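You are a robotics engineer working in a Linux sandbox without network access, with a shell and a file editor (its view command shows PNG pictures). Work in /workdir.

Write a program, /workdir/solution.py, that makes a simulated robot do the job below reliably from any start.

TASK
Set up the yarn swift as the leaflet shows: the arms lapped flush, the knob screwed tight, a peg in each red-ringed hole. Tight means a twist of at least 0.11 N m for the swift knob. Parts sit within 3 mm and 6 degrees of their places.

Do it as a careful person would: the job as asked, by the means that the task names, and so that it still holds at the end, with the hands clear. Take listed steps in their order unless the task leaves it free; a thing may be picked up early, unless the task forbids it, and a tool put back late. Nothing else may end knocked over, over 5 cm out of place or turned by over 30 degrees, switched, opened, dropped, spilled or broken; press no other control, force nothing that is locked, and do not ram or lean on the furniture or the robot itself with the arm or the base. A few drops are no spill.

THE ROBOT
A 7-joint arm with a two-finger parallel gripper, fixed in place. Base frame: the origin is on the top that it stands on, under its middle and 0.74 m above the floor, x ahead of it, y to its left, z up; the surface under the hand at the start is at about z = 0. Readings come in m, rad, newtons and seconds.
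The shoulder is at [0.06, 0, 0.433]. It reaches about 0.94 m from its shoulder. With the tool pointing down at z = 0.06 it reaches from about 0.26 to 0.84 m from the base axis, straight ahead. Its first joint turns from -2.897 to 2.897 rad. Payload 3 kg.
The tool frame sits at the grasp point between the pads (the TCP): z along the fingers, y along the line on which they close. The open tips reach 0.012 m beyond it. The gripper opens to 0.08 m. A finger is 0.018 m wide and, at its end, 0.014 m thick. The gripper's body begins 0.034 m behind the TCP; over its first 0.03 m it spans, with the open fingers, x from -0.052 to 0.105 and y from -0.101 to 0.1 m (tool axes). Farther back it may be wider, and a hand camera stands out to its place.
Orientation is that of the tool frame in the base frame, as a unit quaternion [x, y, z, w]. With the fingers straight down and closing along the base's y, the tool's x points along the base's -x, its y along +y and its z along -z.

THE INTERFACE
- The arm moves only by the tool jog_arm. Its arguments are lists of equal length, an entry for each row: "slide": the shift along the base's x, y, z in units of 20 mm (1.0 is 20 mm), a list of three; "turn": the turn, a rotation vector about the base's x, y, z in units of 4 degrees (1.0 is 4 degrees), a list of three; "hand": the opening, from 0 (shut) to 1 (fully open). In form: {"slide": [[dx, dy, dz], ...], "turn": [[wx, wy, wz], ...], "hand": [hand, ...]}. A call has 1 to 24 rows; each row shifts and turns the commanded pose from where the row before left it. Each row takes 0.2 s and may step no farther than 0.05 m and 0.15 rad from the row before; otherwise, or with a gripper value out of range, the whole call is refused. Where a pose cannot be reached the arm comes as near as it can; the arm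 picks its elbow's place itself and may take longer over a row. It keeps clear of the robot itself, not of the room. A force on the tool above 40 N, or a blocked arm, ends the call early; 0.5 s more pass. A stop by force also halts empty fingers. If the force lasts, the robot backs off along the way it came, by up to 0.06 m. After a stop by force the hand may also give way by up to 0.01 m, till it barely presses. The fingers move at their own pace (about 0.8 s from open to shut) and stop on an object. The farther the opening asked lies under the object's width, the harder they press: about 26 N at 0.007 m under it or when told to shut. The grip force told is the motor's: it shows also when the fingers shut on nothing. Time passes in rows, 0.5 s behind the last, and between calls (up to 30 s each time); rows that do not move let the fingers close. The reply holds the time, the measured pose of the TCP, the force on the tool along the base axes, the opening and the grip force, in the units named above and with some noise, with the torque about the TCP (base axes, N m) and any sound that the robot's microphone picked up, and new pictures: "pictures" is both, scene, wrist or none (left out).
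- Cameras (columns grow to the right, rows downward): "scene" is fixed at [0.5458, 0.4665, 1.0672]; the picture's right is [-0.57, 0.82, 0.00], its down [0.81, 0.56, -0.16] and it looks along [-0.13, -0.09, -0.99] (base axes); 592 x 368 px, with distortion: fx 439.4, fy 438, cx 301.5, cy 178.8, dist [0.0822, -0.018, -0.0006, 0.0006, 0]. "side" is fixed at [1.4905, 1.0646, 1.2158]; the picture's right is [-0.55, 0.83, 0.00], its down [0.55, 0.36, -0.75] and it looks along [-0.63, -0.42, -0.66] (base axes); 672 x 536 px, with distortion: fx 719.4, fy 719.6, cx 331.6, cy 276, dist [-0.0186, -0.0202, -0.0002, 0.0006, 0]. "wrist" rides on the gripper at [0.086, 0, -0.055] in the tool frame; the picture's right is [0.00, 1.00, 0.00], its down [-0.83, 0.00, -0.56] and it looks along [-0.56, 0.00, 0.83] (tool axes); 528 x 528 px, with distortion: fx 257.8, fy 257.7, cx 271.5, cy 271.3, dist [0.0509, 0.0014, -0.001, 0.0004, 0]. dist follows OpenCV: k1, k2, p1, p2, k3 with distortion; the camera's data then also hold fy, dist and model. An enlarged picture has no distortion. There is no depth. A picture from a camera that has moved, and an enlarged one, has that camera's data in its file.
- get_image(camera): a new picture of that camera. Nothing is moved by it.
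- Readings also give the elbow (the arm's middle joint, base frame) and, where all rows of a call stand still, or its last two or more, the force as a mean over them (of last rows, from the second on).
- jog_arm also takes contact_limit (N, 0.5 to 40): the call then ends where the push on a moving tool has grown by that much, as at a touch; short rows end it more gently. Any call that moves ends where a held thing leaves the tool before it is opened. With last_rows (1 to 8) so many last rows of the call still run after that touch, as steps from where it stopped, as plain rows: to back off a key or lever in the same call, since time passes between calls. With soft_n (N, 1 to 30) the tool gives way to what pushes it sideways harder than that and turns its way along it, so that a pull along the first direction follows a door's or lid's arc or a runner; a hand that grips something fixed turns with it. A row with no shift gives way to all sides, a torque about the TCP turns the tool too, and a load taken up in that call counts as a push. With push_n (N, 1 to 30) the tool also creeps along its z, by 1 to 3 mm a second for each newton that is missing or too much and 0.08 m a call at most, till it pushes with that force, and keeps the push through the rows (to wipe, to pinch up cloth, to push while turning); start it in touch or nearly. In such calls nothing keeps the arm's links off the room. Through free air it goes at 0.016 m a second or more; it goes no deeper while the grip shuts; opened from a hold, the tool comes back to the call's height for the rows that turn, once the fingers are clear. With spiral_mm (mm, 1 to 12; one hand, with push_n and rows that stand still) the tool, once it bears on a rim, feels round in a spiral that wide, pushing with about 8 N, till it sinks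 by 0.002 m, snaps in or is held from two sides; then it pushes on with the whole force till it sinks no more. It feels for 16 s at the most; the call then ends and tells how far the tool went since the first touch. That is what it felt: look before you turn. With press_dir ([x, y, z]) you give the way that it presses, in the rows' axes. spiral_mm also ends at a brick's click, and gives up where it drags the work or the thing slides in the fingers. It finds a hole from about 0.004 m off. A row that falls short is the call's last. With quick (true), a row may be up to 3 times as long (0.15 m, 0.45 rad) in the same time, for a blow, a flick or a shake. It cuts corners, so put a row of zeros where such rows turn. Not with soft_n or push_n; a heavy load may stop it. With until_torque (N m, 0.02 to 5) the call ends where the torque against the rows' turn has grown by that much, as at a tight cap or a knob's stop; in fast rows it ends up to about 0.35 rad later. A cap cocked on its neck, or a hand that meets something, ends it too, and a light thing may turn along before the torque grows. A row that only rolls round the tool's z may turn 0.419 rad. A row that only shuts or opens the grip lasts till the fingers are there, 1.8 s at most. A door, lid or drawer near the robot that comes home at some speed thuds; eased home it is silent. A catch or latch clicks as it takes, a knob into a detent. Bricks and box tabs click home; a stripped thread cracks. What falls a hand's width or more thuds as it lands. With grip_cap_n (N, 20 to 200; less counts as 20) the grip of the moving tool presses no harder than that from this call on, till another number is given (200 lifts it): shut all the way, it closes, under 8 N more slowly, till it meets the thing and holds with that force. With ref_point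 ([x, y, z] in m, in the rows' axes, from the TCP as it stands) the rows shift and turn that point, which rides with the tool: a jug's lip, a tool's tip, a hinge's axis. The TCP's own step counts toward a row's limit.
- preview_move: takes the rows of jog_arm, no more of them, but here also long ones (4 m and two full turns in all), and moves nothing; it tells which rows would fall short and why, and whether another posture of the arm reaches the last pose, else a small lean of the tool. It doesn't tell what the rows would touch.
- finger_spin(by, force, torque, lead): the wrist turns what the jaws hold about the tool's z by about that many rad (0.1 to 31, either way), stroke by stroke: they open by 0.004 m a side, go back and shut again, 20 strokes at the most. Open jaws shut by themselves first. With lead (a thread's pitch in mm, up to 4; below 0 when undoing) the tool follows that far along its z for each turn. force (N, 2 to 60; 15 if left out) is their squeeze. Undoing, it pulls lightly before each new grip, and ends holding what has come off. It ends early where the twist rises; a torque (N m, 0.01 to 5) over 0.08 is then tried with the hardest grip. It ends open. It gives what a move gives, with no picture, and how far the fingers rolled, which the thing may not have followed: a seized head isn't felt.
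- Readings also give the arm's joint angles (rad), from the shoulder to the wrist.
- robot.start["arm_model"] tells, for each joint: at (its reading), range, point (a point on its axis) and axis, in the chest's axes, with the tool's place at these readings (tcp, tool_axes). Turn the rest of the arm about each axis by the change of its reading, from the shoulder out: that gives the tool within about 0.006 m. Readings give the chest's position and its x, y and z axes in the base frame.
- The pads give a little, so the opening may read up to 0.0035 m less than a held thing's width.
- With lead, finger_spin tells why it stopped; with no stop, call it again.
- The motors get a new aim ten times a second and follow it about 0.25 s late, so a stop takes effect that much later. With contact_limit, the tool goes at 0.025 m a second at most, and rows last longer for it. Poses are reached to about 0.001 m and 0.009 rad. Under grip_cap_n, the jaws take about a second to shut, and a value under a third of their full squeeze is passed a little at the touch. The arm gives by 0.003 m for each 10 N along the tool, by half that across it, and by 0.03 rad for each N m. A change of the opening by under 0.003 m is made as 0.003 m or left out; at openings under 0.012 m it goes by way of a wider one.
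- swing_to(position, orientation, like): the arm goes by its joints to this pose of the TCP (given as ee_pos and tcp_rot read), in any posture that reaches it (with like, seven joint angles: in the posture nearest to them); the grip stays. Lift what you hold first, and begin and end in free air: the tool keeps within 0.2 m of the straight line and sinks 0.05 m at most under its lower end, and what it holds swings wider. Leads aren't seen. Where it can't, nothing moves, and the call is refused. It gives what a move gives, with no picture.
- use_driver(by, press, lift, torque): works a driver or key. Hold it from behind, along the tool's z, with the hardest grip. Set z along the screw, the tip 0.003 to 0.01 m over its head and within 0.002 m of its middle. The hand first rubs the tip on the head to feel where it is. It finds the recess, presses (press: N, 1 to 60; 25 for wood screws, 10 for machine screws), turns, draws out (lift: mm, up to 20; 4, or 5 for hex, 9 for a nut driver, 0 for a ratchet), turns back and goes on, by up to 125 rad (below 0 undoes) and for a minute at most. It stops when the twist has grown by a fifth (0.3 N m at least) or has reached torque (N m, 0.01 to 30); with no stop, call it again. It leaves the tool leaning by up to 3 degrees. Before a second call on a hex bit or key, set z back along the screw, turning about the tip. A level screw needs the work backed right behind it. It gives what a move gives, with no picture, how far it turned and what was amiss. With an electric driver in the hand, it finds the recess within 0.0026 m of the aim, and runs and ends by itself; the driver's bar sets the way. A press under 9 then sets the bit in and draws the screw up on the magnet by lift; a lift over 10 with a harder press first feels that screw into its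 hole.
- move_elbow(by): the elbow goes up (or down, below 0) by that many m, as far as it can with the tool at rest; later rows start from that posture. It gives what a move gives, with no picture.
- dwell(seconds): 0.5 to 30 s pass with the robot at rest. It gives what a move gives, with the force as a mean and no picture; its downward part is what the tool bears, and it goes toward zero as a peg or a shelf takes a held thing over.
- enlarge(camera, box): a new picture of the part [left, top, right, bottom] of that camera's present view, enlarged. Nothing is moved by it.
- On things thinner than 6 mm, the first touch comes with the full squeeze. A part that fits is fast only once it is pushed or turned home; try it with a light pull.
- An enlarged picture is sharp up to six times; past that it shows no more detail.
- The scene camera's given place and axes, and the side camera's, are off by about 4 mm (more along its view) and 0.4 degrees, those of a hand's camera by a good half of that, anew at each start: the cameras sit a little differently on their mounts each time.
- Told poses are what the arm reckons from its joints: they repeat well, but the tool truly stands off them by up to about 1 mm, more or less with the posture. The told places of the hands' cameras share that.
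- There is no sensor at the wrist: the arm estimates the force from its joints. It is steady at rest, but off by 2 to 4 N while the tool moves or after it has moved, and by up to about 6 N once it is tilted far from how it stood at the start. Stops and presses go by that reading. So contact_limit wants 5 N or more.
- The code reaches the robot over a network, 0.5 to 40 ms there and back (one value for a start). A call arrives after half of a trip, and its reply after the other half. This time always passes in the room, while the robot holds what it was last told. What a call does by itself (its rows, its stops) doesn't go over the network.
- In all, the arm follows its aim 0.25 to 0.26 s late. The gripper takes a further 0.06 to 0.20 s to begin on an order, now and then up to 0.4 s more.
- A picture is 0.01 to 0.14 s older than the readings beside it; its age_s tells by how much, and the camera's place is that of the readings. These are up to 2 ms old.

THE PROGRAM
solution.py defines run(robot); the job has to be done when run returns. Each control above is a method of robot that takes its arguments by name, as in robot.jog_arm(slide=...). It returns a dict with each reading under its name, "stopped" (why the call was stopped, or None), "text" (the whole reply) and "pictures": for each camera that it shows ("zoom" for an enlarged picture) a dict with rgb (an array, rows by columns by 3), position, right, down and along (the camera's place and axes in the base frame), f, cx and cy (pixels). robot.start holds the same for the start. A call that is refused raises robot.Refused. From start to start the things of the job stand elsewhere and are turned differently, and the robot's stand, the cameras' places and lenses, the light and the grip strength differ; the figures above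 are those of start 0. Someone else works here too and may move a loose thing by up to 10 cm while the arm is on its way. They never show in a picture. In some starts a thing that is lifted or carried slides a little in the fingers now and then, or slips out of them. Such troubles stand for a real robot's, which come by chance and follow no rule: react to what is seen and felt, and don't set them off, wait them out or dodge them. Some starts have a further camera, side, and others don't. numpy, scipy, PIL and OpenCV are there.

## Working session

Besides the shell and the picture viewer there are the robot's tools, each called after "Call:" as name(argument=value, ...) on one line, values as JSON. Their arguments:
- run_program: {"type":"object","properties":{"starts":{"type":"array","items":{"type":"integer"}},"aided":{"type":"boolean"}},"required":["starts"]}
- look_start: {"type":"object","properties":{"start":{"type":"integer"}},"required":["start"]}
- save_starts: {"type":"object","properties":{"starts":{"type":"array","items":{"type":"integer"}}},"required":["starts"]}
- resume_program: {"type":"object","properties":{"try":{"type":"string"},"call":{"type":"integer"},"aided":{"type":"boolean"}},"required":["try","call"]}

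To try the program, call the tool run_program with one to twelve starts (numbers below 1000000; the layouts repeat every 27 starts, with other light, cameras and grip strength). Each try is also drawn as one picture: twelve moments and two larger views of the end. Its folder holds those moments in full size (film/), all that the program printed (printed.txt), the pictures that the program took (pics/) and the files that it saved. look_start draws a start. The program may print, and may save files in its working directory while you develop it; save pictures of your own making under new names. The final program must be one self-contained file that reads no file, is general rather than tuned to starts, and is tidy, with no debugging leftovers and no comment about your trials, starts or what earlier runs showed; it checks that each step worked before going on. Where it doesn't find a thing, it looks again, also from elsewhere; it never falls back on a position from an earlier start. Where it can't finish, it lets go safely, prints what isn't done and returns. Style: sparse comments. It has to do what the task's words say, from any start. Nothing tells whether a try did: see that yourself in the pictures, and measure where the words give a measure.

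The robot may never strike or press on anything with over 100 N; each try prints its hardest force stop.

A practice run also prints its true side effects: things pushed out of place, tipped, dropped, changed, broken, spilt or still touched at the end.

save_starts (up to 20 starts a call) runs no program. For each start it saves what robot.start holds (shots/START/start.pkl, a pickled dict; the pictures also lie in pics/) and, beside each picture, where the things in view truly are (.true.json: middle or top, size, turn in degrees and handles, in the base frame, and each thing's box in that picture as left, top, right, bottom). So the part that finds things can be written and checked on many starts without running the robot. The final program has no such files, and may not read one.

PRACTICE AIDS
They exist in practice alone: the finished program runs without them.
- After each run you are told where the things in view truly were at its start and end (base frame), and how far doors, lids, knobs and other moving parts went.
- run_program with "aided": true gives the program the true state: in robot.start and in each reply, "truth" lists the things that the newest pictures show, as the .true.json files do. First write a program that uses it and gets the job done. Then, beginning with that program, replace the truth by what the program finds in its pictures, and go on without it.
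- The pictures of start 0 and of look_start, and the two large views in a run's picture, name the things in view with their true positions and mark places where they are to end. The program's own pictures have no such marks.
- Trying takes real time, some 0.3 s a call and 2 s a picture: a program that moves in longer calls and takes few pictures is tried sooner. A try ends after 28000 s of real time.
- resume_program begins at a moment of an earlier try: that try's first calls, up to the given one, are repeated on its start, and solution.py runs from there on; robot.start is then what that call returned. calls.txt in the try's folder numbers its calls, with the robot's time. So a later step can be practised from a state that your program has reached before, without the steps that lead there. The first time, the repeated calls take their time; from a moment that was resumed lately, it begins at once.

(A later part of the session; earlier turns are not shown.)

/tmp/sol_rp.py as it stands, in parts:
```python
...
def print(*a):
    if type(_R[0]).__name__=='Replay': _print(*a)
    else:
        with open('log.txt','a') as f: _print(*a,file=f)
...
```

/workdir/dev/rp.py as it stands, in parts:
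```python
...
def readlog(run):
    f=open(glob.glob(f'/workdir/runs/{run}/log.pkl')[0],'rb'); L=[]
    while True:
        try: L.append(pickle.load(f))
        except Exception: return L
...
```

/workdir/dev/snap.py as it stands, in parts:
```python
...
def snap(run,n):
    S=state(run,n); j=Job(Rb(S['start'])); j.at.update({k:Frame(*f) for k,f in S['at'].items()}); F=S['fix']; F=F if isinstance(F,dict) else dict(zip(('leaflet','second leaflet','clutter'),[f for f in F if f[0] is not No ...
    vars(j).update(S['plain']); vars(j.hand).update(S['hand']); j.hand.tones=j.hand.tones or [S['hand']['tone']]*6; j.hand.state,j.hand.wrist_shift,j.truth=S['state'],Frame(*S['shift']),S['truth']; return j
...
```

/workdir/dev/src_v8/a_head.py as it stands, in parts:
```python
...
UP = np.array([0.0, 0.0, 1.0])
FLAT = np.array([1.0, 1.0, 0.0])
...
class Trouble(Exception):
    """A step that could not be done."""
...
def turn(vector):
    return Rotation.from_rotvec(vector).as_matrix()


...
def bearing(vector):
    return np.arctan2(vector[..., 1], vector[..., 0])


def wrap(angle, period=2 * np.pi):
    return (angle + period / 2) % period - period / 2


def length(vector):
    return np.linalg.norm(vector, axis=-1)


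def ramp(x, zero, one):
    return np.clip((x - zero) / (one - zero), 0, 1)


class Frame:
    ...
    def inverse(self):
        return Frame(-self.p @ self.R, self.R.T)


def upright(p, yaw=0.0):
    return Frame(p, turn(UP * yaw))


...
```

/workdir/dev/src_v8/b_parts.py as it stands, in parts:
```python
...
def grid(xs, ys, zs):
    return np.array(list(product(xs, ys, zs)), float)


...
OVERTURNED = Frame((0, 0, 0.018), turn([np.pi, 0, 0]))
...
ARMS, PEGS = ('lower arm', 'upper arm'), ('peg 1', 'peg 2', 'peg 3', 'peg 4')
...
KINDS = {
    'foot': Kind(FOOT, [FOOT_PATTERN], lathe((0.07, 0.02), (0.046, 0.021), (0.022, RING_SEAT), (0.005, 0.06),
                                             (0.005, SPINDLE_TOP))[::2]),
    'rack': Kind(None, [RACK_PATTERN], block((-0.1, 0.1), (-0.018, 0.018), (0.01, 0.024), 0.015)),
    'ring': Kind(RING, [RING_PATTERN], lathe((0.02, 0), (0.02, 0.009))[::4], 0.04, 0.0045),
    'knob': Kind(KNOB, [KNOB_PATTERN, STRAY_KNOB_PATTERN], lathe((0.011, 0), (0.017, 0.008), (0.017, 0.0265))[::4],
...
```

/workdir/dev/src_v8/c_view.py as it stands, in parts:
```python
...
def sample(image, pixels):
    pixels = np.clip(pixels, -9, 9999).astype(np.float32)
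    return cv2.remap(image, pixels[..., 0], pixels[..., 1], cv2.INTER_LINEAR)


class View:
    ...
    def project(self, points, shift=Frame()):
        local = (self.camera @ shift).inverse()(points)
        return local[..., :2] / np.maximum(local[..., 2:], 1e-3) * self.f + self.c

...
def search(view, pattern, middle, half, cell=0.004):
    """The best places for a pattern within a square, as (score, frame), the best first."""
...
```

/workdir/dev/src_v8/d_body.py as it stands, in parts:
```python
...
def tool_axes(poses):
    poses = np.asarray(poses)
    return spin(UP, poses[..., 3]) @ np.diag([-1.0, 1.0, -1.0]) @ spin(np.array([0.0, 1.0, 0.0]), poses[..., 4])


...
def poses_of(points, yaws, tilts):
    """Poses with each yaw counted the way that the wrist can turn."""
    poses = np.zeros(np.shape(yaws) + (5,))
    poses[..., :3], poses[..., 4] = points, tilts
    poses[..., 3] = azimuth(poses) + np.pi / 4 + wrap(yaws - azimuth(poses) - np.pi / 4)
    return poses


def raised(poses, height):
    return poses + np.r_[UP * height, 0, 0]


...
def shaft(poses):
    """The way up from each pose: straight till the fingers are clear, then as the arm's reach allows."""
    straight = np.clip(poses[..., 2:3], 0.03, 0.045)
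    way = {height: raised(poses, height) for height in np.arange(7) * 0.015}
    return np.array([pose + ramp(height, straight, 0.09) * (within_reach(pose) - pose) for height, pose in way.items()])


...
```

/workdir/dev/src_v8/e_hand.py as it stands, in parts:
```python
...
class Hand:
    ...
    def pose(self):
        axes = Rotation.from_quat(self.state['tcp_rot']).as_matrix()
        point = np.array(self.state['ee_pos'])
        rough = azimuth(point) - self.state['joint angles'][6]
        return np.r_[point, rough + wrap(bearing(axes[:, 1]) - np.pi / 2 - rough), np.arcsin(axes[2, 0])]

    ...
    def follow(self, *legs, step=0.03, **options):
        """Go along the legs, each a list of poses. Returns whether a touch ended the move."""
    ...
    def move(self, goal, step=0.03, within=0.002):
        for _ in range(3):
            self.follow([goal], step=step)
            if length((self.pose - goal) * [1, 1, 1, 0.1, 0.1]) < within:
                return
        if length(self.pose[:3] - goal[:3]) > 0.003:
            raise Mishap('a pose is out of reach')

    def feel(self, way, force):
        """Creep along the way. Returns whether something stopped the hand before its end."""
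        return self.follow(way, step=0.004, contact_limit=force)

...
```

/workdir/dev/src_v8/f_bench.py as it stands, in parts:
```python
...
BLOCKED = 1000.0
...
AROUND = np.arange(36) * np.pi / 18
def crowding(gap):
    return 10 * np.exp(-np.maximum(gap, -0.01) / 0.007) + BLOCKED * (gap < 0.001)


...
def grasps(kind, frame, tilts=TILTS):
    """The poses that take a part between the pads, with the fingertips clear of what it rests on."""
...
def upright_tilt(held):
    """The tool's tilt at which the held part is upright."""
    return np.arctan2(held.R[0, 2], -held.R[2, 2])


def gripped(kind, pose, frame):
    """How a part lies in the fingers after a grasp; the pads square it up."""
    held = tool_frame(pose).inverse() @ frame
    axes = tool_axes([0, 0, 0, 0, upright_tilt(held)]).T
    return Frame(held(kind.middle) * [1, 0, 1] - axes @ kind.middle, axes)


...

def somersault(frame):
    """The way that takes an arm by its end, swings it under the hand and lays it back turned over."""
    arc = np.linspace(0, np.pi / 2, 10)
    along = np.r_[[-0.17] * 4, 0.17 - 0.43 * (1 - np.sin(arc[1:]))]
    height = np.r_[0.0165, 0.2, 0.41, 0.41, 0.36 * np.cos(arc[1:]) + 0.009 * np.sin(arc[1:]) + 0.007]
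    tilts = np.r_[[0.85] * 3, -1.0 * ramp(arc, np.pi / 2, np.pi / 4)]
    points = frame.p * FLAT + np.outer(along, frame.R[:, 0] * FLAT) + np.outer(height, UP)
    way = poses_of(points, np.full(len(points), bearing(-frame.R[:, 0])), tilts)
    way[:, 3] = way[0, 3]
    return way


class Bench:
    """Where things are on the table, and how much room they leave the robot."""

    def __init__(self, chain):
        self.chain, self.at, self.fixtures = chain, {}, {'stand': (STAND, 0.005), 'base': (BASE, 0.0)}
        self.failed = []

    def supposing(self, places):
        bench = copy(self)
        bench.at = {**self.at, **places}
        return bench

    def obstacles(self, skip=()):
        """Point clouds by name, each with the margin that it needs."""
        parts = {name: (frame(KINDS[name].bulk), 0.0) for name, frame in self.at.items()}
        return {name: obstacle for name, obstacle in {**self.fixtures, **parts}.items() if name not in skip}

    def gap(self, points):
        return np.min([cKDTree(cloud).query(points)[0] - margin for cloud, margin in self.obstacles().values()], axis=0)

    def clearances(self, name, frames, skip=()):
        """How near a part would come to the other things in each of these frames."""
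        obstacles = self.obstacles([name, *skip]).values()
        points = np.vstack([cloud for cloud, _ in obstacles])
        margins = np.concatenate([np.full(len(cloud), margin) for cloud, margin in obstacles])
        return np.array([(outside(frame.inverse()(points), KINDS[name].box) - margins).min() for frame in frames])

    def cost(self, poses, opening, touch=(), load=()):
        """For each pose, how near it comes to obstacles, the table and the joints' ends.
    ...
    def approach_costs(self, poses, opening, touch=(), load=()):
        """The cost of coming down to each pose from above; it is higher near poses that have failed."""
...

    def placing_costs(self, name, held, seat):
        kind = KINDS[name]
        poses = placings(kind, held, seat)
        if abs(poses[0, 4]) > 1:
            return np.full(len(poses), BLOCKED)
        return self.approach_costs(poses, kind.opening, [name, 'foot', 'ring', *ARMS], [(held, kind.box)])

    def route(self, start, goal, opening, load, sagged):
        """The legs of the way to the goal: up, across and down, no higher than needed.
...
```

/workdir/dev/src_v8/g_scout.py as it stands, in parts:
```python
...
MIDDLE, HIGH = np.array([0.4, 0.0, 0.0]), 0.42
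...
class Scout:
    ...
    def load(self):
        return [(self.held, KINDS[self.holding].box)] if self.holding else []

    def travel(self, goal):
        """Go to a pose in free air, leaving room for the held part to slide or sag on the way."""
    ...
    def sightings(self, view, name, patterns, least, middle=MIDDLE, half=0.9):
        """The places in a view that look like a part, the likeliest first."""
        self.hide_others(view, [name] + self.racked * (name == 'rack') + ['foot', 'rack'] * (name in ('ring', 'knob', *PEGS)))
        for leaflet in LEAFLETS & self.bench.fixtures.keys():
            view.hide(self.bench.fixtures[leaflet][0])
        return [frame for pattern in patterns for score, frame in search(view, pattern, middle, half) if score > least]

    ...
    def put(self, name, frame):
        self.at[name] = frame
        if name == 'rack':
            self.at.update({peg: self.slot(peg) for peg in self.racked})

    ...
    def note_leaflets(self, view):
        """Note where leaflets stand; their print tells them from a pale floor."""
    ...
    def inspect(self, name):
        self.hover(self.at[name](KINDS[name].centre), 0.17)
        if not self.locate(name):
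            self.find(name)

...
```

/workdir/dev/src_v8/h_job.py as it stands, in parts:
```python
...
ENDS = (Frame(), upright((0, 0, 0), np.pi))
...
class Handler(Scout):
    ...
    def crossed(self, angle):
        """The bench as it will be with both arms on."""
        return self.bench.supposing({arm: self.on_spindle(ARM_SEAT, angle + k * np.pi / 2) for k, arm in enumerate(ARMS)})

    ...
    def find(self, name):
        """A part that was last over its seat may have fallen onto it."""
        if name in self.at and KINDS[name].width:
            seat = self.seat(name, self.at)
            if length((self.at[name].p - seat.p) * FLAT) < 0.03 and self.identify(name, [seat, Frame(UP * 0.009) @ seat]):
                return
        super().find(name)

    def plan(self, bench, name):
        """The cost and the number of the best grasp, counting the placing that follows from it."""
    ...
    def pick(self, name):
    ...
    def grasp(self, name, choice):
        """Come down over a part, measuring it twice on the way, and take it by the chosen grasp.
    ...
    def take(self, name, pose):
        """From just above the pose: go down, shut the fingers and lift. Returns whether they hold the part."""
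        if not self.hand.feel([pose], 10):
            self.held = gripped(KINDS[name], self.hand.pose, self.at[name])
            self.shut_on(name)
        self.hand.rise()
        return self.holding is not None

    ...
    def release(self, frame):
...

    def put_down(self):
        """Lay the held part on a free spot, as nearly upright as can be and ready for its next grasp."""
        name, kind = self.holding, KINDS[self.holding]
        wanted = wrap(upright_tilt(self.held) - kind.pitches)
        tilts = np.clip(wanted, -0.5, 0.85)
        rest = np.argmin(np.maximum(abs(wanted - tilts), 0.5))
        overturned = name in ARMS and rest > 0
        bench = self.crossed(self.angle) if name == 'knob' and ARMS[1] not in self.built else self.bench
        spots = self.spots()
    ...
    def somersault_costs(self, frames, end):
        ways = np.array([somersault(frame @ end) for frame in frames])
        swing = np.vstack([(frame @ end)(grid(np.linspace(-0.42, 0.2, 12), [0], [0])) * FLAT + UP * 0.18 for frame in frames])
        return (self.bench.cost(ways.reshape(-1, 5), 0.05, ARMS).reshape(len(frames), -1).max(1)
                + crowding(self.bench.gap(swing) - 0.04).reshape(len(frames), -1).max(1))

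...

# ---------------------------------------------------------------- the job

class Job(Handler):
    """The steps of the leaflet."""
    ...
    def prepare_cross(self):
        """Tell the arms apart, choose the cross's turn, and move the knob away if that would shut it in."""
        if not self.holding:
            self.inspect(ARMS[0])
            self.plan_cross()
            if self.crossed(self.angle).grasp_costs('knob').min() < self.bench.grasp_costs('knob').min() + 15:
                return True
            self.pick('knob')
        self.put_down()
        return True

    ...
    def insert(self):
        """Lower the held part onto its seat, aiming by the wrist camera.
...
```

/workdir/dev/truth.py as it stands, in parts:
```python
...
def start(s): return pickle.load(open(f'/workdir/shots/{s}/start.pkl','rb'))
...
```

```bash
cd /workdir; awk 'NR>=118' runs/082_start298/calls.txt | tr '\n' ';'; echo; ls runs/082_start298/pics | grep png | tr '\n' ' '; cat dev/snap.py
```

```text
118 175.3 s jog_arm;119 176.3 s dwell;120 176.3 s enlarge;121 176.3 s get_image;122 179.7 s jog_arm;123 181.5 s swing_to;124 182.6 s swing_to;125 183.7 s swing_to;126 185.4 s swing_to;127 186.7 s jog_arm;128 187.7 s dwell;129 187.8 s get_image;130 188.4 s enlarge;131 193.3 s jog_arm;132 194.3 s dwell;133 194.3 s get_image;134 195.1 s enlarge;135 196.9 s jog_arm;136 199.4 s jog_arm;137 200.5 s jog_arm;138 201.6 s jog_arm;139 203.9 s jog_arm;140 206.3 s jog_arm;141 208.6 s jog_arm;142 209.7 s jog_arm;143 210.8 s jog_arm;144 212.9 s jog_arm;145 213.9 s dwell;146 213.9 s get_image;147 217.5 s jog_arm;148 218.6 s jog_arm;149 219.6 s dwell;150 219.6 s enlarge;151 220.9 s jog_arm;152 222.6 s swing_to;153 224.2 s swing_to;154 225.8 s swing_to;155 226.9 s jog_arm;156 227.9 s dwell;157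 228.0 s enlarge;158 236.6 s jog_arm;159 237.9 s swing_to;160 239.1 s swing_to;161 241.0 s swing_to;162 242.1 s jog_arm;163 243.1 s dwell;164 243.1 s get_image;165 243.2 s get_image;166 247.6 s jog_arm;167 249.4 s swing_to;168 250.5 s swing_to;169 251.8 s swing_to;170 253.5 s jog_arm;171 254.5 s dwell;172 254.5 s get_image;173 255.3 s enlarge;174 272.6 s jog_arm;175 274.4 s swing_to;176 276.2 s swing_to;177 277.8 s swing_to;178 279.1 s jog_arm;179 280.1 s dwell;180 280.1 s get_image;181 280.8 s enlarge;182 285.6 s jog_arm;183 286.6 s dwell;184 286.6 s get_image;185 287.4 s enlarge;186 289.3 s jog_arm;187 291.8 s jog_arm;188 292.9 s jog_arm;189 294.0 s jog_arm;190 296.3 s jog_arm;191 321.3 s jog_arm;192 322.4 s jog_arm;193 323.5 s jog_arm;194 325.8 s jog_arm;195 329.3 s jog_arm;196 330.4 s jog_arm;
000_scene.png 000_side.png 000_wrist.png 002_scene.png 003_scene.png 012_wrist.png 016_wrist.png 024_wrist.png 028_wrist.png 036_wrist.png 040_wrist.png 047_zoom.png 057_zoom.png 061_zoom.png 076_zoom.png 077_wrist.png 088_zoom.png 096_wrist.png 097_zoom.png 103_wrist.png 104_zoom.png 108_wrist.png 109_zoom.png 124_zoom.png 125_wrist.png 129_zoom.png 130_wrist.png 132_wrist.png 142_zoom.png 143_wrist.png 152_wrist.png 153_zoom.png 157_wrist.png 158_zoom.png 171_wrist.png 176_zoom.png 183_zoom.png 191_wrist.png 192_wrist.png 200_wrist.png 201_zoom.png 209_wrist.png 210_zoom.png 213_wrist.png 214_zoom.png """snap(run, n): Job of the current code, with the state that the run's own code had after call n (at next call)"""
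import rp,pickle,os,io,contextlib,numpy as np,build
G=build.load(); globals().update(G)
np.set_printoptions(precision=3,suppress=True,linewidth=190)
def state(run,n):
    p=f'/tmp/snap_{run}_{n}.pkl'; q=f'/workdir/runs/{run}/states.pkl'
    if os.path.exists(q):
        f=open(q,'rb')
        while f.peek(1):
            m,_,S=pickle.load(f)
            if m==n: return dict(S,start=rp.dec(rp.readlog(run)[0][2]))
    if not os.path.exists(p):
        O=rp.load(run); R=rp.Replay(run,O,n); jobs=[]; init=O['Job'].__init__
        def new(s,r): init(s,r); jobs.append(s)
        O['Job'].__init__=new; O['print']=lambda *a:0
        with contextlib.redirect_stdout(io.StringIO()):
            try: O['run'](R)
            except rp.End: pass
        j=jobs[0]; fr=lambda f:f and (f.p,f.R)
        pickle.dump(dict(start=R.start,at={k:fr(f) for k,f in j.at.items()},fix=j.bench.fixtures,held=fr(j.held),plain={k:getattr(j,k) for k in ('holding','built','angle','racked','room','arms_told_apart','hole')},
          hand={k:getattr(j.hand,k) for k in ('scene_shift','tones','asked','width')},state={k:v for k,v in j.hand.state.items() if k!='pictures'},shift=fr(j.hand.wrist_shift),truth=R.truth),open(p,'wb'))
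    return pickle.load(open(p,'rb'))
class Rb:
    def __init__(s,start): s.start=start
def snap(run,n):
    S=state(run,n); j=Job(Rb(S['start'])); j.at.update({k:Frame(*f) for k,f in S['at'].items()}); F=S['fix']; F=F if isinstance(F,dict) else dict(zip(('leaflet','second leaflet','clutter'),[f for f in F if f[0] is not None and not np.allclose(f[0][0],STAND[0]) and not np.allclose(f[0][0],BASE[0])])); j.bench.fixtures.update(F); j.held=S['held'] and Frame(*S['held'])
    vars(j).update(S['plain']); vars(j.hand).update(S['hand']); j.hand.tones=j.hand.tones or [S['hand']['tone']]*6; j.hand.state,j.hand.wrist_shift,j.truth=S['state'],Frame(*S['shift']),S['truth']; return j
def why(j,pose,opening,skip=()):
    b=j.bench; out=[f'spare {b.chain.solve(pose[None])[1][0]:.2f}']; f=tool_frame(pose); boxes=HAND_BOXES+finger_boxes(opening)
    for n,(c,m) in b.obstacles(skip).items():
        l=f.inverse()(c); g=[length(l-np.clip(l,*x)).min()-m for x in boxes]
        if min(g)<.012: out.append(f'{n}:box{np.argmin(g)} {min(g)*1000:.0f}')
    return ' '.join(out)
```

```bash
cd /workdir; python3 - <<'EOF'
import cv2, numpy as np
names=['157_wrist','158_zoom','171_wrist','176_zoom','183_zoom','200_wrist','201_zoom','213_wrist']
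ims=[]
for n in names:
    im=cv2.resize(cv2.imread(f'runs/082_start298/pics/{n}.png'),(330,330)); im=np.uint8(255*(im/255)**.7); cv2.putText(im,n,(4,16),0,.55,(0,255,255),1); ims.append(im)
cv2.imwrite('view/r.png',np.vstack([np.hstack(ims[:4]),np.hstack(ims[4:])]))
EOF
cat dev/t_spot.py | head -40; cat dev/data.py | head -40; ls runs/*/log.pkl | wc -l; ls -d runs/* | wc -l; nproc
```

```text
import sys,glob,pickle,json,numpy as np,build
from multiprocessing import Pool
G=build.load(); globals().update(G)
np.set_printoptions(precision=3,suppress=True,linewidth=190)
class Rb:
    def __init__(s,st): s.start=st
    def get_image(s,camera): return s.start
KEY={'foot':'swift foot','rack':'yarn peg','ring':'thrust ring','knob':'swift knob','lower arm':'swift arm','upper arm':'swift arm'}
def one(d):
    st=pickle.load(open(d+'/start.pkl','rb')); j=Job(Rb(st)); j.clear_overview=j.hand.overview; j.hand.follow=lambda *a:0
    F=glob.glob(d+'/pics/*scene.true.json'); T=json.load(open(F[0])) if F else []; T=T if isinstance(T,list) else T.get('things',T)
    v=j.survey(); out=[]
    for n,k in KEY.items():
        P=np.array([t['centre'] for t in T if t['name']==k])
        if not len(P): continue
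        if n=='rack': P=P.mean(0)[None]
        seen=sample(v.seen,v.project(P)[None]).min()>.9
        if n not in j.at: out.append(f'{n}:miss{"" if seen else "(hidden)"}')
        elif length((P-j.at[n].p)*FLAT).min()>.03: out.append(f'{n}:WRONG{j.at[n].p[:2]}{"" if seen else "(hidden)"}')
    return d.split('/')[-1],out
if __name__=='__main__':
    D=[d for d in sorted(glob.glob('/workdir/shots/*'),key=lambda d:int(d.split('/')[-1])) if len(sys.argv)<2 or int(sys.argv[1])<=int(d.split('/')[-1])]
    R=Pool(2).map(one,D,1); print(len(R),' | '.join(f'{n} {" ".join(o)}' for n,o in R if o))
import pickle,os,json,numpy as np
def starts(rng=range(200)):
    for i in rng:
        f=f'/workdir/shots/{i}/start.pkl'
        if not os.path.exists(f): continue
        th={}
        for j in (i%27,i%27+27,i%27+54,i):
          for c in ['scene','side','wrist']:
            g=f'/workdir/shots/{j}/pics/000_{c}.true.json'
            if os.path.exists(g):
                for t in json.load(open(g))['things']: th[(t['name'],tuple(t['centre']))]=t
        yield i,pickle.load(open(f,'rb')),list(th.values())
def get(th,n): return [t for t in th if t['name']==n]
226
355
2
```

View /workdir/view/r.png

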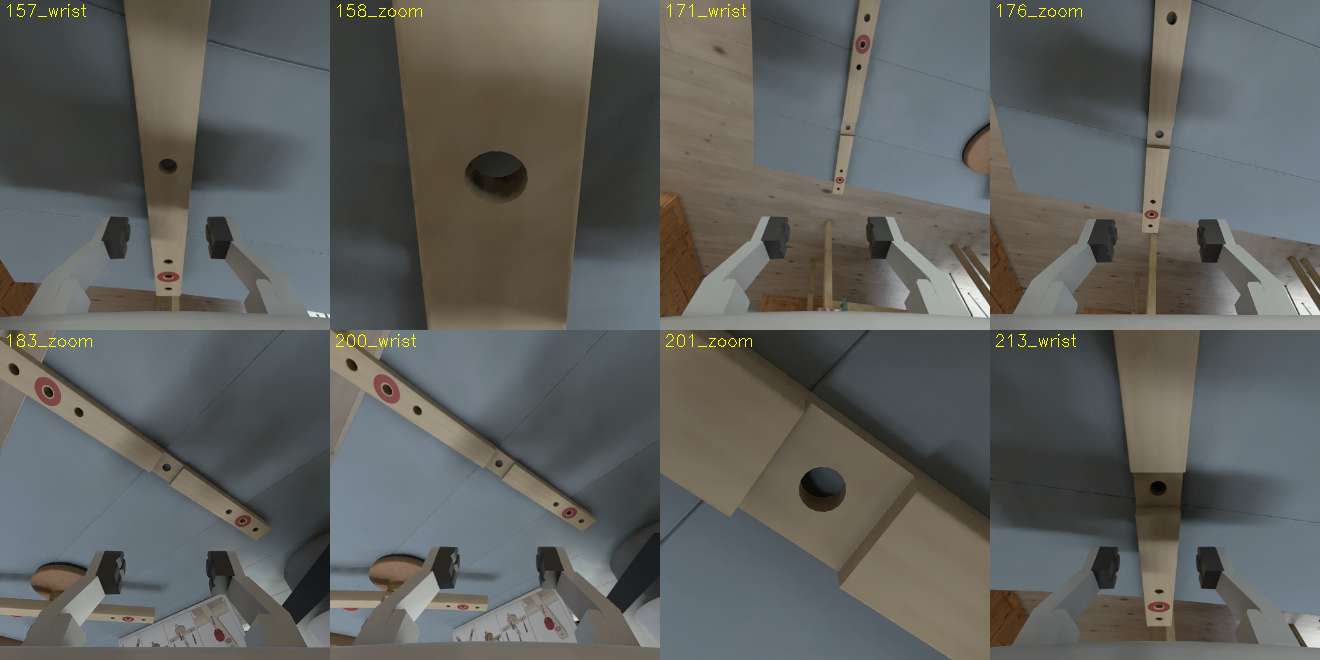

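```bash
cd /workdir/dev; cat > ov.py <<'EOF'
"""cache of overview pictures from logs and shots -> /tmp/ov.pkl"""
import glob,pickle,json,re,os,numpy as np,cv2,rp
items={}
for d in sorted(glob.glob('/workdir/runs/*/log.pkl')):
    run=d.split('/')[-2]; n=int(run.split('start')[1]); f=open(d,'rb'); L=[]
    try:
        for _ in range(16): L.append(pickle.load(f))
    except Exception: pass
    if not L or L[0][2].get('t',0)>0.5: continue
    P=[rp.dec(r) for name,kw,r in L[1:] if name=='get_image' and 'scene' in r['pictures']]
    if P: items[('run',n)]=({k:v for k,v in rp.dec(L[0][2]).items()},P)
for d in glob.glob('/workdir/shots/*/start.pkl'):
    n=int(d.split('/')[-2]); st=pickle.load(open(d,'rb')); items[('shot',n)]=(st,[st])
for k,(st,P) in items.items():
    P=[{'pictures':{'scene':p['pictures']['scene']},'joint angles':p['joint angles']} for p in P]
    st=dict(st,pictures={'wrist':dict(st['pictures']['wrist'],rgb=[0]*528)}); items[k]=(st,P)
truth={}
for g in glob.glob('/workdir/shots/*/pics/*.true.json'):
    n=int(g.split('/')[-3])%27
    for t in json.load(open(g))['things']: truth.setdefault(n,{}).setdefault(t['name'],set()).add(tuple(np.round(t['centre'],2)))
for d in sorted(glob.glob('/workdir/runs/*/log.pkl')):
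    n=int(d.split('/')[-2].split('start')[1])%27; r=pickle.load(open(d,'rb'))[2]
    if r.get('t',0)<0.5:
        for t in r.get('truth') or []: truth.setdefault(n,{}).setdefault(t['name'],set()).add(tuple(np.round(t['centre'],2)))
pickle.dump((items,truth),open('/tmp/ov.pkl','wb')); print(len(items),len(truth),[n for n in range(27) if len(truth.get(n,{}).get('yarn peg',()))<4])
EOF
python3 ov.py; cat > ov2.py <<'EOF'
import sys,pickle,numpy as np,build
from multiprocessing import Pool
G=build.load(); globals().update(G)
items,truth=pickle.load(open('/tmp/ov.pkl','rb'))
KEY={'foot':'swift foot','rack':'yarn peg','ring':'thrust ring','knob':'swift knob','lower arm':'swift arm','upper arm':'swift arm'}
class Rb:
    def __init__(s,st): s.start=st
    def get_image(s,camera): return s.now
def overview(key):
    st,P=items[key]; r=Rb(st); j=Job(r); view=None
    for p in P:
        r.now=p; j.hand.state=dict(st,**{'joint angles':p['joint angles']}); o=j.hand.overview()
        if view is None: view=o
        else:
            fresh=o.seen>view.seen; view.rgb[fresh],view.seen[fresh]=o.rgb[fresh],1
    return j,view
def where(key,n):
    P=np.array(list(truth[key[1]%27][KEY[n]]))
    return (P.max(0)+P.min(0))[None]/2 if n=='rack' else P
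def one(key):
    j,view=overview(key); j.note_leaflets(view); out={}
    for n in ('foot','rack','lower arm','upper arm','ring','knob'):
        P=where(key,n); seen=sample(view.seen,view.project(P)[None]).min()>.9
        j.sightings(view,n,[],0)
        R=search(view,KINDS[n].patterns[0],MIDDLE,0.9)
        good=[s for s,f in R if length((P-f.p)*FLAT).min()<.035]; bad=[(s,f.p[:2]) for s,f in R if length((P-f.p)*FLAT).min()>.12]
        out[n]=(max(good,default=0),*max(bad,default=(0,None),key=lambda b:b[0]),seen)
        if R[0][0]>(0.45 if n in ARMS else 0.72): j.put(n,R[0][1])
    return key,out
if __name__=='__main__':
    np.set_printoptions(precision=2,suppress=True)
    R=Pool(2).map(one,sorted(items),4); pickle.dump(R,open('/tmp/ovr.pkl','wb'))
    for n in KEY:
        g=np.array([o[n][0] for k,o in R if o[n][3]]); b=np.array([o[n][1] for k,o in R])
        print(n,'true',np.percentile(g,[0,1,5,50]),'false',np.percentile(b,[50,95,99,100]))
        print('    ',' '.join(f'{k[0][0]}{k[1]}:{o[n][0]:.2f}/{o[n][1]:.2f}{"" if o[n][3] else "h"}' for k,o in R if o[n][1]>max(o[n][0]-.12,0.4 if n in ARMS else .62) or (o[n][3] and k[0]=='run' and o[n][0]<(0.5 if n in ARMS else .75))))
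EOF
time python3 ov2.py
```

```text
Traceback (most recent call last):
  File "/workdir/dev/ov.py", line 9, in <module>
    if not L or L[0][2].get('t',0)>0.5: continue
                ^^^^^^^^^^^
AttributeError: 'tuple' object has no attribute 'get'
Traceback (most recent call last):
  File "/workdir/dev/ov2.py", line 4, in <module>
    items,truth=pickle.load(open('/tmp/ov.pkl','rb'))
    ^^^^^^^^^^^
ValueError: too many values to unpack (expected 2)

real	0m1.643s
user	0m0.767s
sys	0m0.252s
```

```bash
cd /workdir/dev; python3 - <<'EOF'
s=open('ov.py').read()
s=s.replace("if not L or L[0][2].get('t',0)>0.5: continue","if not L or len(L[0])!=3 or not isinstance(L[0][2],dict) or 'arm_model' not in L[0][2] or L[0][2].get('t',0)>0.5: continue")
s=s.replace("    if r.get('t',0)<0.5:","    if isinstance(r,dict) and r.get('t',0)<0.5:")
open('ov.py','w').write(s)
EOF
python3 ov.py && time python3 ov2.py
```

```text
Traceback (most recent call last):
  File "/workdir/dev/ov.py", line 15, in <module>
    P=[{'pictures':{'scene':p['pictures']['scene']},'joint angles':p['joint angles']} for p in P]
                                                                   ~^^^^^^^^^^^^^^^^
KeyError: 'joint angles'
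```

```bash
cd /workdir/dev; python3 - <<'EOF'
s=open('ov.py').read()
old=s[s.index("    P=[rp.dec(r) for name"):s.index("    if P: items")]
new='''    P=[]; q=L[0][2]['joint angles']
    for name,kw,r in L[1:]:
        q=r.get('joint angles',q)
        if name=='get_image' and 'scene' in r['pictures']: P.append(dict(rp.dec(r),**{'joint angles':q}))
'''
open('ov.py','w').write(s.replace(old,new))
EOF
python3 ov.py && time python3 ov2.py
```

```text
Traceback (most recent call last):
  File "/workdir/dev/ov.py", line 25, in <module>
    n=int(d.split('/')[-2].split('start')[1])%27; r=pickle.load(open(d,'rb'))[2]
                                                    ~~~~~~~~~~~~~~~~~~~~~~~~~^^^
IndexError: list index out of range
```

```bash
cd /workdir/dev; sed -i "s/r=pickle.load(open(d,'rb'))\[2\]/r=pickle.load(open(d,'rb'))[-1]/" ov.py; python3 ov.py && time python3 ov2.py
```

```text
219 23 [5, 9, 10, 17]multiprocessing.pool.RemoteTraceback: 
"""
Traceback (most recent call last):
  File "/workdir/dev/ov2.py", line 23, in one
    P=where(key,n); seen=sample(view.seen,view.project(P)[None]).min()>.9
  File "/workdir/dev/ov2.py", line 18, in where
    P=np.array(list(truth[key[1]%27][KEY[n]]))
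                    ~~~~~^^^^^^^^^^^
KeyError: 5
"""

The above exception was the direct cause of the following exception:

Traceback (most recent call last):
  File "/workdir/dev/ov2.py", line 32, in <module>
    R=Pool(2).map(one,sorted(items),4); pickle.dump(R,open('/tmp/ovr.pkl','wb'))
KeyError: 5

real	4m15.312s
user	7m37.615s
sys	0m17.386s
```

```bash
cd /workdir/dev; python3 - <<'EOF'
import pickle,glob,re,numpy as np
items,truth=pickle.load(open('/tmp/ov.pkl','rb'))
KEY={'foot':'swift foot','rack':'yarn peg','ring':'thrust ring','knob':'swift knob','lower arm':'swift arm','upper arm':'swift arm'}
for lay in (5,9,10,17):
    got={}
    for f in glob.glob('/workdir/runs/*/log.txt'):
        if int(f.split('/')[-2].split('start')[1])%27!=lay: continue
        t=open(f).read()[:1500]; d={}
        for n in KEY:
            m=re.search(r'\n    '+n+r' \[([^\]]*)\]',t)
            if m: d[n]=np.array(m.group(1).split(),float)/1000
        if 'lower arm' in d and 'upper arm' in d and d['lower arm'][0]+d['lower arm'][1]*.37>d['upper arm'][0]+d['upper arm'][1]*.37: d['lower arm'],d['upper arm']=d['upper arm'],d['lower arm']
        for n,p in d.items(): got.setdefault(n,[]).append(p)
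    truth[lay]={}
    for n,P in got.items(): truth[lay].setdefault(KEY[n],set()).add(tuple(np.round(np.median(P,0),3)))
    print(lay,{n:(len(P),np.round(np.median(P,0)[:2],2).tolist()) for n,P in got.items()})
print([(l,k) for l in range(27) for k in set(KEY.values()) if k not in truth[l]],[(l,len(truth[l]['swift arm'])) for l in range(27) if len(truth[l]['swift arm'])!=2])
pickle.dump((items,truth),open('/tmp/ov.pkl','wb'))
EOF
(OMP_NUM_THREADS=1 python3 ov2.py > /tmp/ov2.out 2>&1 &) ; sleep 1
```

```text
5 {'foot': (8, [0.46, 0.25]), 'rack': (8, [0.14, 0.29]), 'ring': (8, [0.18, 0.48]), 'knob': (8, [0.01, 0.45]), 'lower arm': (8, [0.48, 0.46]), 'upper arm': (8, [0.81, 0.33])}
9 {'foot': (9, [0.49, -0.06]), 'ring': (9, [0.48, 0.13]), 'knob': (9, [0.35, 0.17]), 'lower arm': (9, [0.68, -0.25]), 'upper arm': (9, [0.73, -0.37]), 'rack': (5, [0.28, 0.09])}
10 {'foot': (8, [0.38, 0.29]), 'rack': (7, [0.35, 0.61]), 'ring': (7, [0.49, 0.44]), 'knob': (8, [0.33, 0.78]), 'lower arm': (8, [0.36, -0.06]), 'upper arm': (8, [0.36, 0.09])}
17 {'foot': (5, [0.63, 0.0]), 'rack': (5, [0.38, 0.12]), 'ring': (5, [0.52, 0.14]), 'knob': (5, [0.41, 0.22]), 'lower arm': (5, [0.67, -0.18]), 'upper arm': (4, [0.79, -0.32])}
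[] [(0, 3)]
```

```bash
cd /workdir/dev; cat x_flip.py | head -30; cat > z1.py <<'EOF'
from snap import *
import time
j=snap('083_start298',299); name='upper arm'; kind=KINDS[name]
frame=upright((0.347,-0.204,0),np.radians(144))@OVERTURNED
j.at[name]=frame
c,k=j.plan(j.bench,name); pose=grasps(kind,frame)[k]; print(c,pose)
print('in place',[j.somersault_costs([frame],e) for e in ENDS])
j.held=gripped(kind,pose,frame); j.holding=name; del j.at[name]
spots=j.spots(); bench=j.bench
places=list(product(spots[bench.gap(spots)>0.04],AROUND)); print(len(spots),len(places))
lying=[upright(s,y)@OVERTURNED for s,y in places]
inside=np.array([j.room.find_simplex(f(kind.box*[0.9,0,1])[:,:2]).min()>=0 for f in lying]); cl=bench.clearances(name,lying)>0.015
print(inside.sum(),cl.sum(),(inside&cl).sum())
L=[f for f,g in zip(lying,inside&cl) if g]
ways=np.array([somersault(f) for f in L]); C=bench.cost(ways.reshape(-1,5),0.05,ARMS).reshape(len(L),-1)
print('blocked per step',(C>=BLOCKED).mean(0).round(2),'free',(C.max(1)<BLOCKED).sum())
S=j.somersault_costs(L,ENDS[0]); print('all',(S<BLOCKED).sum())
print({n:np.round(f.p[:2],2) for n,f in j.at.items()},list(bench.fixtures))
EOF
python3 z1.py
```

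```text
def _w(s):
    s.take_bearings(); s.persist(s.mount,'ring'); s.persist(s.prepare_cross)
    a,b=ARMS; s.at[a],s.at[b]=s.at[b]@OVERTURNED,s.at[a]@OVERTURNED
    for arm in ARMS: s.persist(s.mount,arm)
_work=_w
200.26635576663674 [ 0.374 -0.223  0.014 -0.628  0.   ]
in place [array([1004.115]), array([3090.498])]
326 8208
1408 4930 694
blocked per step [0.64 0.32 0.33 0.52 0.54 0.56 0.6  0.63 0.63 0.63 0.6  0.63 0.66] free 24
all 24
{'foot': array([0.56, 0.07]), 'knob': array([0.72, 0.17]), 'rack': array([0.68, 0.25]), 'peg 1': array([0.63, 0.21]), 'peg 2': array([0.66, 0.24]), 'peg 3': array([0.69, 0.27]), 'peg 4': array([0.73, 0.3 ]), 'ring': array([0.56, 0.07]), 'lower arm': array([0.56, 0.07])} ['stand', 'base', 'leaflet', 'clutter']
```

```bash
cd /workdir; grep -l "overturn\[" runs/*/log.txt | head -20; cat /tmp/ov2.out
```

```text
runs/023_start11/log.txt
runs/038_start0/log.txt
runs/038_start10/log.txt
runs/038_start21/log.txt
runs/038_start8/log.txt
```

```bash
cd /workdir; for r in 038_start0 038_start10; do grep -A8 "overturn\[" runs/$r/log.txt | cut -c1-220 | head -24; done; cd dev; python3 - <<'EOF'
import rp,numpy as np,re
from scipy.spatial.transform import Rotation
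for run in ('038_start0','038_start10'):
    t=open(f'/workdir/runs/{run}/log.txt').read(); n=int(re.search(r"overturn\[.*?#(\d+)",t).group(1))
    L=rp.readlog(run)
    for k in range(n+8,n+34):
        name,kw,r=L[k]
        if name=='jog_arm':
            A=Rotation.from_quat(r['tcp_rot']).as_matrix(); print(k,name,r['ee_pos'],'tilt %.2f'%np.arcsin(A[2,0]),r['wrist_force'],r['torque'],r['opening'],str(r['stopped'])[:30])
EOF
```

```text
  > overturn['lower arm'] #135 t199.9
   > inspect['lower arm'] #135 t199.9
    locate['lower arm'] #140 -> True [624.8 350.7  18. ] y-60.0 t[-0.  0.] truth [0.625, 0.351, 0.009] y120.0 t180 q[0.97, 0.88, 0.88] pose [ 0.6246  0.3505  0.17    1.0517 -0.0035] q3 0.03
   > release[] #158 t265.9
   > inspect['lower arm'] #161 t270.5
    locate['lower arm'] #168 -> True [621.2 356.8   0. ] y-59.9 t[ 0. -0.] truth [0.622, 0.357, 0.009] y-60.0 t0 q[0.99, 0.98, 0.98] pose [ 0.6243  0.3512  0.1692  2.0961 -0.0047] q3 0.023
> mount['lower arm'] #168 t277.9
 > pick['lower arm'] #168 t277.9
  plan lower arm 2.0 [0.6046 0.3854 0.0143 2.0959 0.    ] cpu 0.8
--
  > overturn['upper arm'] #256 t415.9
   > inspect['upper arm'] #256 t415.9
    locate['upper arm'] #260 -> True [550.6 174.7  18. ] y-10.2 t[-0.  0.] truth [0.551, 0.175, 0.009] y-10.0 t0 q[0.91, 0.78, 0.33] pose [0.5505 0.1748 0.1698 1.0445 0.0037] q3 0.007
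   > release[] #280 t484.9
   > inspect['upper arm'] #283 t489.3
    locate['upper arm'] #291 -> True [543.5 175.6   0. ] y-10.1 t[0. 0.] truth [0.544, 0.176, 0.009] y170.0 t180 q[0.65, 0.99, 0.99] pose [0.5504 0.1745 0.1703 3.1376 0.002 ] q3 0.002
> mount['upper arm'] #291 t497.7
 > pick['upper arm'] #291 t497.7
  plan upper arm 1.5 [0.511  0.1814 0.0143 2.9652 0.    ] cpu 0.8
  > overturn['lower arm'] #161 t219.2
   > inspect['lower arm'] #161 t219.2
    locate['lower arm'] #166 -> True [500.3 275.4  18. ] y-80.0 t[-0.  0.] truth [0.501, 0.276, 0.009] y-80.0 t180 q[0.81, 0.85, 0.51] pose [0.5003 0.2748 0.1697 3.6674 0.    ] q3 0.059
   > release[] #185 t288.4
   > inspect['lower arm'] #188 t293.2
    locate['lower arm'] #195 -> True [497.8 282.7   0. ] y-79.7 t[ 0. -0.] truth [0.499, 0.283, 0.009] y100.0 t0 q[0.97, 0.96, 0.56] pose [ 0.4999  0.2747  0.1697  1.5708 -0.0014] q3 0.024
> mount['lower arm'] #195 t299.8
 > pick['lower arm'] #195 t299.8
  plan lower arm 2.6 [0.4919 0.3152 0.0143 1.7502 0.    ] cpu 0.9
144 jog_arm [0.5394, 0.4982, 0.107] tilt 0.85 [1.1, -0.8, -0.1] [0.11, -0.38, -0.1] 0.0489 None
145 jog_arm [0.5396, 0.4975, 0.0465] tilt 0.85 [0.9, -1.0, 0.1] [0.09, -0.3, -0.07] 0.0489 None
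146 jog_arm [0.5396, 0.4985, 0.0165] tilt 0.84 [0.8, -0.6, -1.4] [-0.04, -0.32, -0.22] 0.0489 None
147 jog_arm [0.5396, 0.4988, 0.0167] tilt 0.84 [-0.1, 0.6, -0.1] [-0.07, -0.35, -0.36] 0.03 None
148 jog_arm [0.5396, 0.4988, 0.0168] tilt 0.84 [0.7, 0.5, -0.8] [-0.08, -0.49, -0.21] 0.03 None
149 jog_arm [0.5401, 0.499, 0.1068] tilt 0.84 [1.3, -0.4, -1.3] [0.29, -0.13, -0.31] 0.0298 None
150 jog_arm [0.54, 0.4978, 0.4103] tilt 0.05 [-0.5, 0.3, -1.5] [0.05, -0.07, -0.08] 0.03 None
151 jog_arm [0.5392, 0.4979, 0.4103] tilt -1.00 [0.1, -1.1, -3.3] [0.54, 0.21, -0.16] 0.03 None
152 jog_arm [0.5549, 0.4715, 0.3536] tilt -1.00 [0.5, -1.0, -1.8] [0.42, 0.16, 0.08] 0.03 None
153 jog_arm [0.6008, 0.3943, 0.3241] tilt -1.00 [0.2, -1.8, -1.9] [0.5, 0.19, -0.04] 0.03 None
154 jog_arm [0.6405, 0.3221, 0.2752] tilt -0.96 [1.1, -1.5, -1.1] [0.53, 0.12, 0.11] 0.03 None
155 jog_arm [0.6752, 0.2636, 0.2083] tilt -0.72 [-0.3, -1.4, -0.6] [0.64, 0.29, -0.01] 0.03 None
156 jog_arm [0.6992, 0.222, 0.1249] tilt -0.40 [2.2, -0.2, 0.3] [0.37, 0.42, 0.06] 0.03 None
157 jog_arm [0.7083, 0.2043, 0.0317] tilt -0.06 [2.4, -1.3, -0.1] [0.2, 0.33, 0.09] 0.03 None
158 jog_arm [0.7094, 0.203, 0.0166] tilt -0.00 [0.7, -1.4, -0.5] [0.28, 0.23, -0.11] 0.03 None
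159 jog_arm [0.7096, 0.2031, 0.0166] tilt 0.00 [0.8, -0.8, 0.0] [0.13, 0.15, -0.09] 0.0489 None
160 jog_arm [0.7096, 0.203, 0.0166] tilt 0.00 [0.8, -0.8, -0.1] [0.13, 0.16, -0.1] 0.0489 None
161 jog_arm [0.7097, 0.2034, 0.1067] tilt 0.00 [0.7, -0.3, -1.6] [0.06, 0.1, -0.02] 0.0489 None
162 jog_arm [0.7095, 0.2027, 0.1699] tilt 0.00 [0.8, -1.8, -0.6] [0.22, 0.16, -0.02] 0.0489 None
165 jog_arm [0.6243, 0.3512, 0.1692] tilt -0.00 [1.7, -0.4, 0.3] [0.13, 0.09, 0.01] 0.0489 None
171 jog_arm [0.4711, 0.4428, 0.1066] tilt 0.85 [0.5, -0.9, 1.4] [0.03, 0.22, 0.18] 0.049 None
172 jog_arm [0.4709, 0.4425, 0.0467] tilt 0.84 [-0.9, -2.0, 2.0] [0.04, 0.12, 0.01] 0.049 None
173 jog_arm [0.4707, 0.4427, 0.0163] tilt 0.85 [0.4, -0.9, 0.9] [0.03, 0.04, 0.08] 0.049 None
174 jog_arm [0.4707, 0.4427, 0.0164] tilt 0.85 [0.5, -0.7, 1.1] [0.02, 0.04, 0.03] 0.0299 None
175 jog_arm [0.4707, 0.4427, 0.0165] tilt 0.85 [-0.1, -1.0, 0.5] [-0.07, 0.01, 0.07] 0.0299 None
176 jog_arm [0.4704, 0.4427, 0.1062] tilt 0.86 [-0.2, -0.4, -0.2] [0.12, 0.16, 0.17] 0.0299 None
177 jog_arm [0.4712, 0.4423, 0.4104] tilt 0.04 [0.6, -2.1, -1.3] [0.14, 0.07, -0.05] 0.0299 None
178 jog_arm [0.4707, 0.4426, 0.41] tilt -1.00 [3.3, -4.2, -1.1] [-0.25, -0.11, 0.05] 0.0299 None
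179 jog_arm [0.4769, 0.412, 0.3537] tilt -1.00 [3.3, -4.1, -2.3] [-0.06, -0.14, 0.08] 0.0299 None
180 jog_arm [0.4909, 0.3239, 0.3245] tilt -1.00 [1.5, -4.4, -1.6] [-0.25, -0.16, -0.27] 0.0299 None
181 jog_arm [0.5056, 0.243, 0.2744] tilt -0.96 [3.8, -2.2, -1.3] [-0.3, -0.12, 0.19] 0.0299 None
182 jog_arm [0.5171, 0.1761, 0.2093] tilt -0.72 [1.1, -1.8, -1.1] [0.14, 0.01, -0.08] 0.0299 None
183 jog_arm [0.5254, 0.1297, 0.125] tilt -0.39 [1.2, -3.9, -0.7] [0.43, 0.05, -0.05] 0.0299 None
184 jog_arm [0.5294, 0.1096, 0.0313] tilt -0.06 [-0.1, -2.7, -0.3] [0.17, -0.13, -0.02] 0.0299 None
185 jog_arm [0.5301, 0.1075, 0.016] tilt -0.00 [-0.1, -1.6, 0.9] [0.08, 0.03, -0.02] 0.0299 None
186 jog_arm [0.5302, 0.1075, 0.016] tilt -0.00 [-0.4, -1.3, 1.1] [-0.01, -0.01, 0.02] 0.049 None
187 jog_arm [0.5301, 0.1075, 0.016] tilt -0.00 [-0.3, -1.3, 1.2] [-0.02, 0.01, 0.02] 0.049 None
188 jog_arm [0.5296, 0.1079, 0.1059] tilt -0.00 [0.4, -1.6, -0.1] [0.02, 0.07, -0.03] 0.049 None
189 jog_arm [0.5299, 0.1076, 0.1403] tilt -0.00 [0.2, -2.1, -1.2] [0.06, 0.01, 0.04] 0.049 None
192 jog_arm [0.4999, 0.2747, 0.1698] tilt -0.00 [0.3, -1.4, -0.4] [-0.05, 0.17, 0.03] 0.049 None
```

```bash
sleep 100; cat /tmp/ov2.out; pgrep -f ov2.py | wc -l
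```

```text
3
```

```bash
cd /workdir/dev; python3 - <<'EOF'
p='src/f_bench.py'; s=open(p).read()
a=s.index('def somersault(frame):'); b=s.index('class Bench:')
s=s[:a]+'''def end_way(frame, along, heights, tilts):
    """Poses along an arm's line, for a hand that holds it by one end."""
    points = frame.p * FLAT + np.outer(along, frame.R[:, 0] * FLAT) + np.outer(heights, UP)
    way = poses_of(points, np.full(len(points), bearing(-frame.R[:, 0])), tilts)
    way[:, 3] = way[0, 3]
    return way


def hoist(frame):
    """The way that takes an arm by its end and swings it under the hand."""
    return end_way(frame, [-0.17] * 4, [0.0165, 0.2, 0.41, 0.5], [0.85, 0.85, 0.85, -0.72])


def lay_over(frame):
    """The way that sets a hanging arm on its free end and lays it down on its other face."""
    arc = np.linspace(0, np.pi / 2, 10)
    along = np.r_[-0.17, -0.17, 0.17 - 0.43 * (1 - np.sin(arc[1:]))]
    heights = np.r_[0.5, 0.41, 0.36 * np.cos(arc[1:]) + 0.009 * np.sin(arc[1:]) + 0.007]
    return end_way(frame, along, heights, np.r_[-0.72, -ramp(arc, np.pi / 2, np.pi / 4)])


'''+s[b:]
s=s.replace('''    def obstacles(self, skip=()):''','''    def without(self, name):
        bench = self.supposing({})
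        bench.at.pop(name, None)
        return bench

    def obstacles(self, skip=()):''')
s=s.replace('''    def placing_costs(self, name, held, seat):''','''    def turning_costs(self, way, frames):
        """The cost of hoisting an arm from, or laying it over into, each of these frames."""
        poses = np.vstack([way(frame) for frame in frames])
        sweep = grid(np.linspace(-0.42, 0.2, 12), [0], [0.18])
        if way is lay_over:
            sweep = np.vstack([sweep, grid([-0.28, -0.23], [0], [0.01])])
        gaps = self.gap(np.vstack([upright(frame.p * FLAT, bearing(frame.R[:, 0]))(sweep) for frame in frames]))
        return sum(costs.reshape(len(frames), -1).max(1) for costs in (self.cost(poses, 0.05), crowding(gaps - 0.035)))

    def placing_costs(self, name, held, seat):''')
open(p,'w').write(s)

p='src/h_job.py'; s=open(p).read()
a=s.index('    def put_down(self):'); b=s.index('# ---------------------------------------------------------------- the job')
s=s[:a]+'''    def free_places(self, bench, name, axes):
        """Spots and yaws at which a part, first turned to these axes, can lie clear of the others."""
        kind, spots = KINDS[name], self.spots()
        places = list(product(spots[bench.gap(spots) > 0.04], AROUND[::1 if name in ARMS else 3]))
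        np.random.default_rng(0).shuffle(places)
        lying = [kind.lay(spot, turn(UP * yaw) @ axes) for spot, yaw in places]
        inside = [self.room.find_simplex(frame(kind.box * [0.9, 0, 1])[:, :2]).min() >= 0 for frame in lying]
        places = [place for place, good in zip(places, inside & (bench.clearances(name, lying) > 0.015)) if good][:800]
        if not places:
            raise Trouble(f'there is no room to put the {name} down')
        return places

    def best_place(self, name, costs, poses, sequel):
        """The number of the best of some well-spread cheap places, counting the cost of what follows."""
        best = (BLOCKED, None)
        for _ in range(10):
            k = np.argmin(costs)
            if costs[k] + 20 < best[0]:
                best = min(best, (costs[k] + sequel(k), k), key=lambda plan: plan[0])
            costs[length((poses - poses[k]) * [1, 1, 0, 0.05 * (name != 'knob'), 0]) < 0.06] = np.inf
        if best[1] is None:
            raise Trouble(f'there is no room to put the {name} down')
        return best[1]

    def put_down(self):
        """Lay the held part on a free spot, as nearly upright as can be and ready for its next grasp."""
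        def frames(tilt):
            return [kind.lay(spot, tool_axes([0, 0, 0, yaw, tilt]) @ self.held.R) for spot, yaw in places]

        name, kind = self.holding, KINDS[self.holding]
        wanted = wrap(upright_tilt(self.held) - kind.pitches)
        tilts = np.clip(wanted, -0.5, 0.85)
        rest = np.argmin(np.maximum(abs(wanted - tilts), 0.5))
        overturned = name in ARMS and rest > 0
        bench = self.crossed(self.angle) if name == 'knob' and ARMS[1] not in self.built else self.bench
        places = self.free_places(bench, name, tool_axes([0, 0, 0, 0, wanted[rest]]) @ self.held.R)
        lying = frames(wanted[rest])
        poses = poses_of([(frame @ self.held.inverse()).p for frame in frames(tilts[rest])],
                         np.array([yaw for _, yaw in places]), tilts[rest])
        costs = bench.approach_costs(poses, kind.opening, load=self.load) + 5 * length(poses[:, :3] - self.hand.pose[:3])
        if overturned:
            costs += np.minimum(*(bench.turning_costs(hoist, [frame @ end for frame in lying]) for end in ENDS))
        choice = self.best_place(name, costs, poses,
                                 lambda k: 0 if overturned else self.plan(bench.supposing({name: lying[k]}), name)[0])
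        self.travel(shaft(poses[choice])[-1])
        self.hand.feel([*shaft(poses[choice])[::-1], raised(poses[choice], -0.01)], 6)
        self.release(lying[choice])
        if kind.pitches[rest] or tilts[rest] != wanted[rest]:
            self.find(name)

    def plan_overturn(self, name):
        """The way that hoists an arm and the frame to lay it over into; None if it must be moved first."""
        def sequel(k):
            with suppress(Trouble):
                bench.route(way[-1], tops[k], KINDS[name].width, load, [])
                return self.plan(bench.supposing({name: beds[k]}), name)[0]
            return BLOCKED

        bench, ends = self.bench.without(name), [self.at[name] @ end for end in ENDS]
        costs = bench.turning_costs(hoist, ends)
        if costs.min() >= BLOCKED:
            return None
        way = hoist(ends[np.argmin(costs)])
        load = [(gripped(KINDS[name], way[0], self.at[name]), KINDS[name].box)]
        beds = [upright(spot, yaw) for spot, yaw in self.free_places(bench, name, np.eye(3))]
        tops = np.array([lay_over(bed)[0] for bed in beds])
        costs = bench.turning_costs(lay_over, beds) + 5 * length((tops - way[-1]) * [1, 1, 1, 0.2, 0])
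        return way, beds[self.best_place(name, costs, tops, sequel)]

    def overturn(self, name):
        """Turn an arm that lies with its notch the wrong way end over end, if it can be hoisted where it is."""
        self.inspect(name)
        plan = self.at[name].R[2, 2] < -0.9 and self.plan_overturn(name)
        if not plan:
            return
        way, bed = plan
        self.hand.asked = KINDS[name].opening
        self.travel(shaft(way[0])[-1])
        self.hand.move(shaft(way[0])[2], within=0.001)
        if self.take(name, way[0]):
            self.hand.follow(way[1:3], way[3:], step=0.02)
            way = lay_over(bed)
            self.travel(way[0])
            self.hand.follow(way[1:2], step=0.02)
            self.hand.feel(way[2:], 20)
            self.release(bed)
        self.inspect(name)


'''+s[b:]
old='''        if not self.holding:
            self.pick(name)
        if self.insert():'''
new='''        if not self.holding:
            if name in ARMS and self.at[name].R[2, 2] < -0.9:
                self.overturn(name)
            self.pick(name)
        if self.insert():'''
assert old in s; s=s.replace(old,new)
open(p,'w').write(s)
EOF
cat /tmp/ov2.out
```

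```text
(no output)
```

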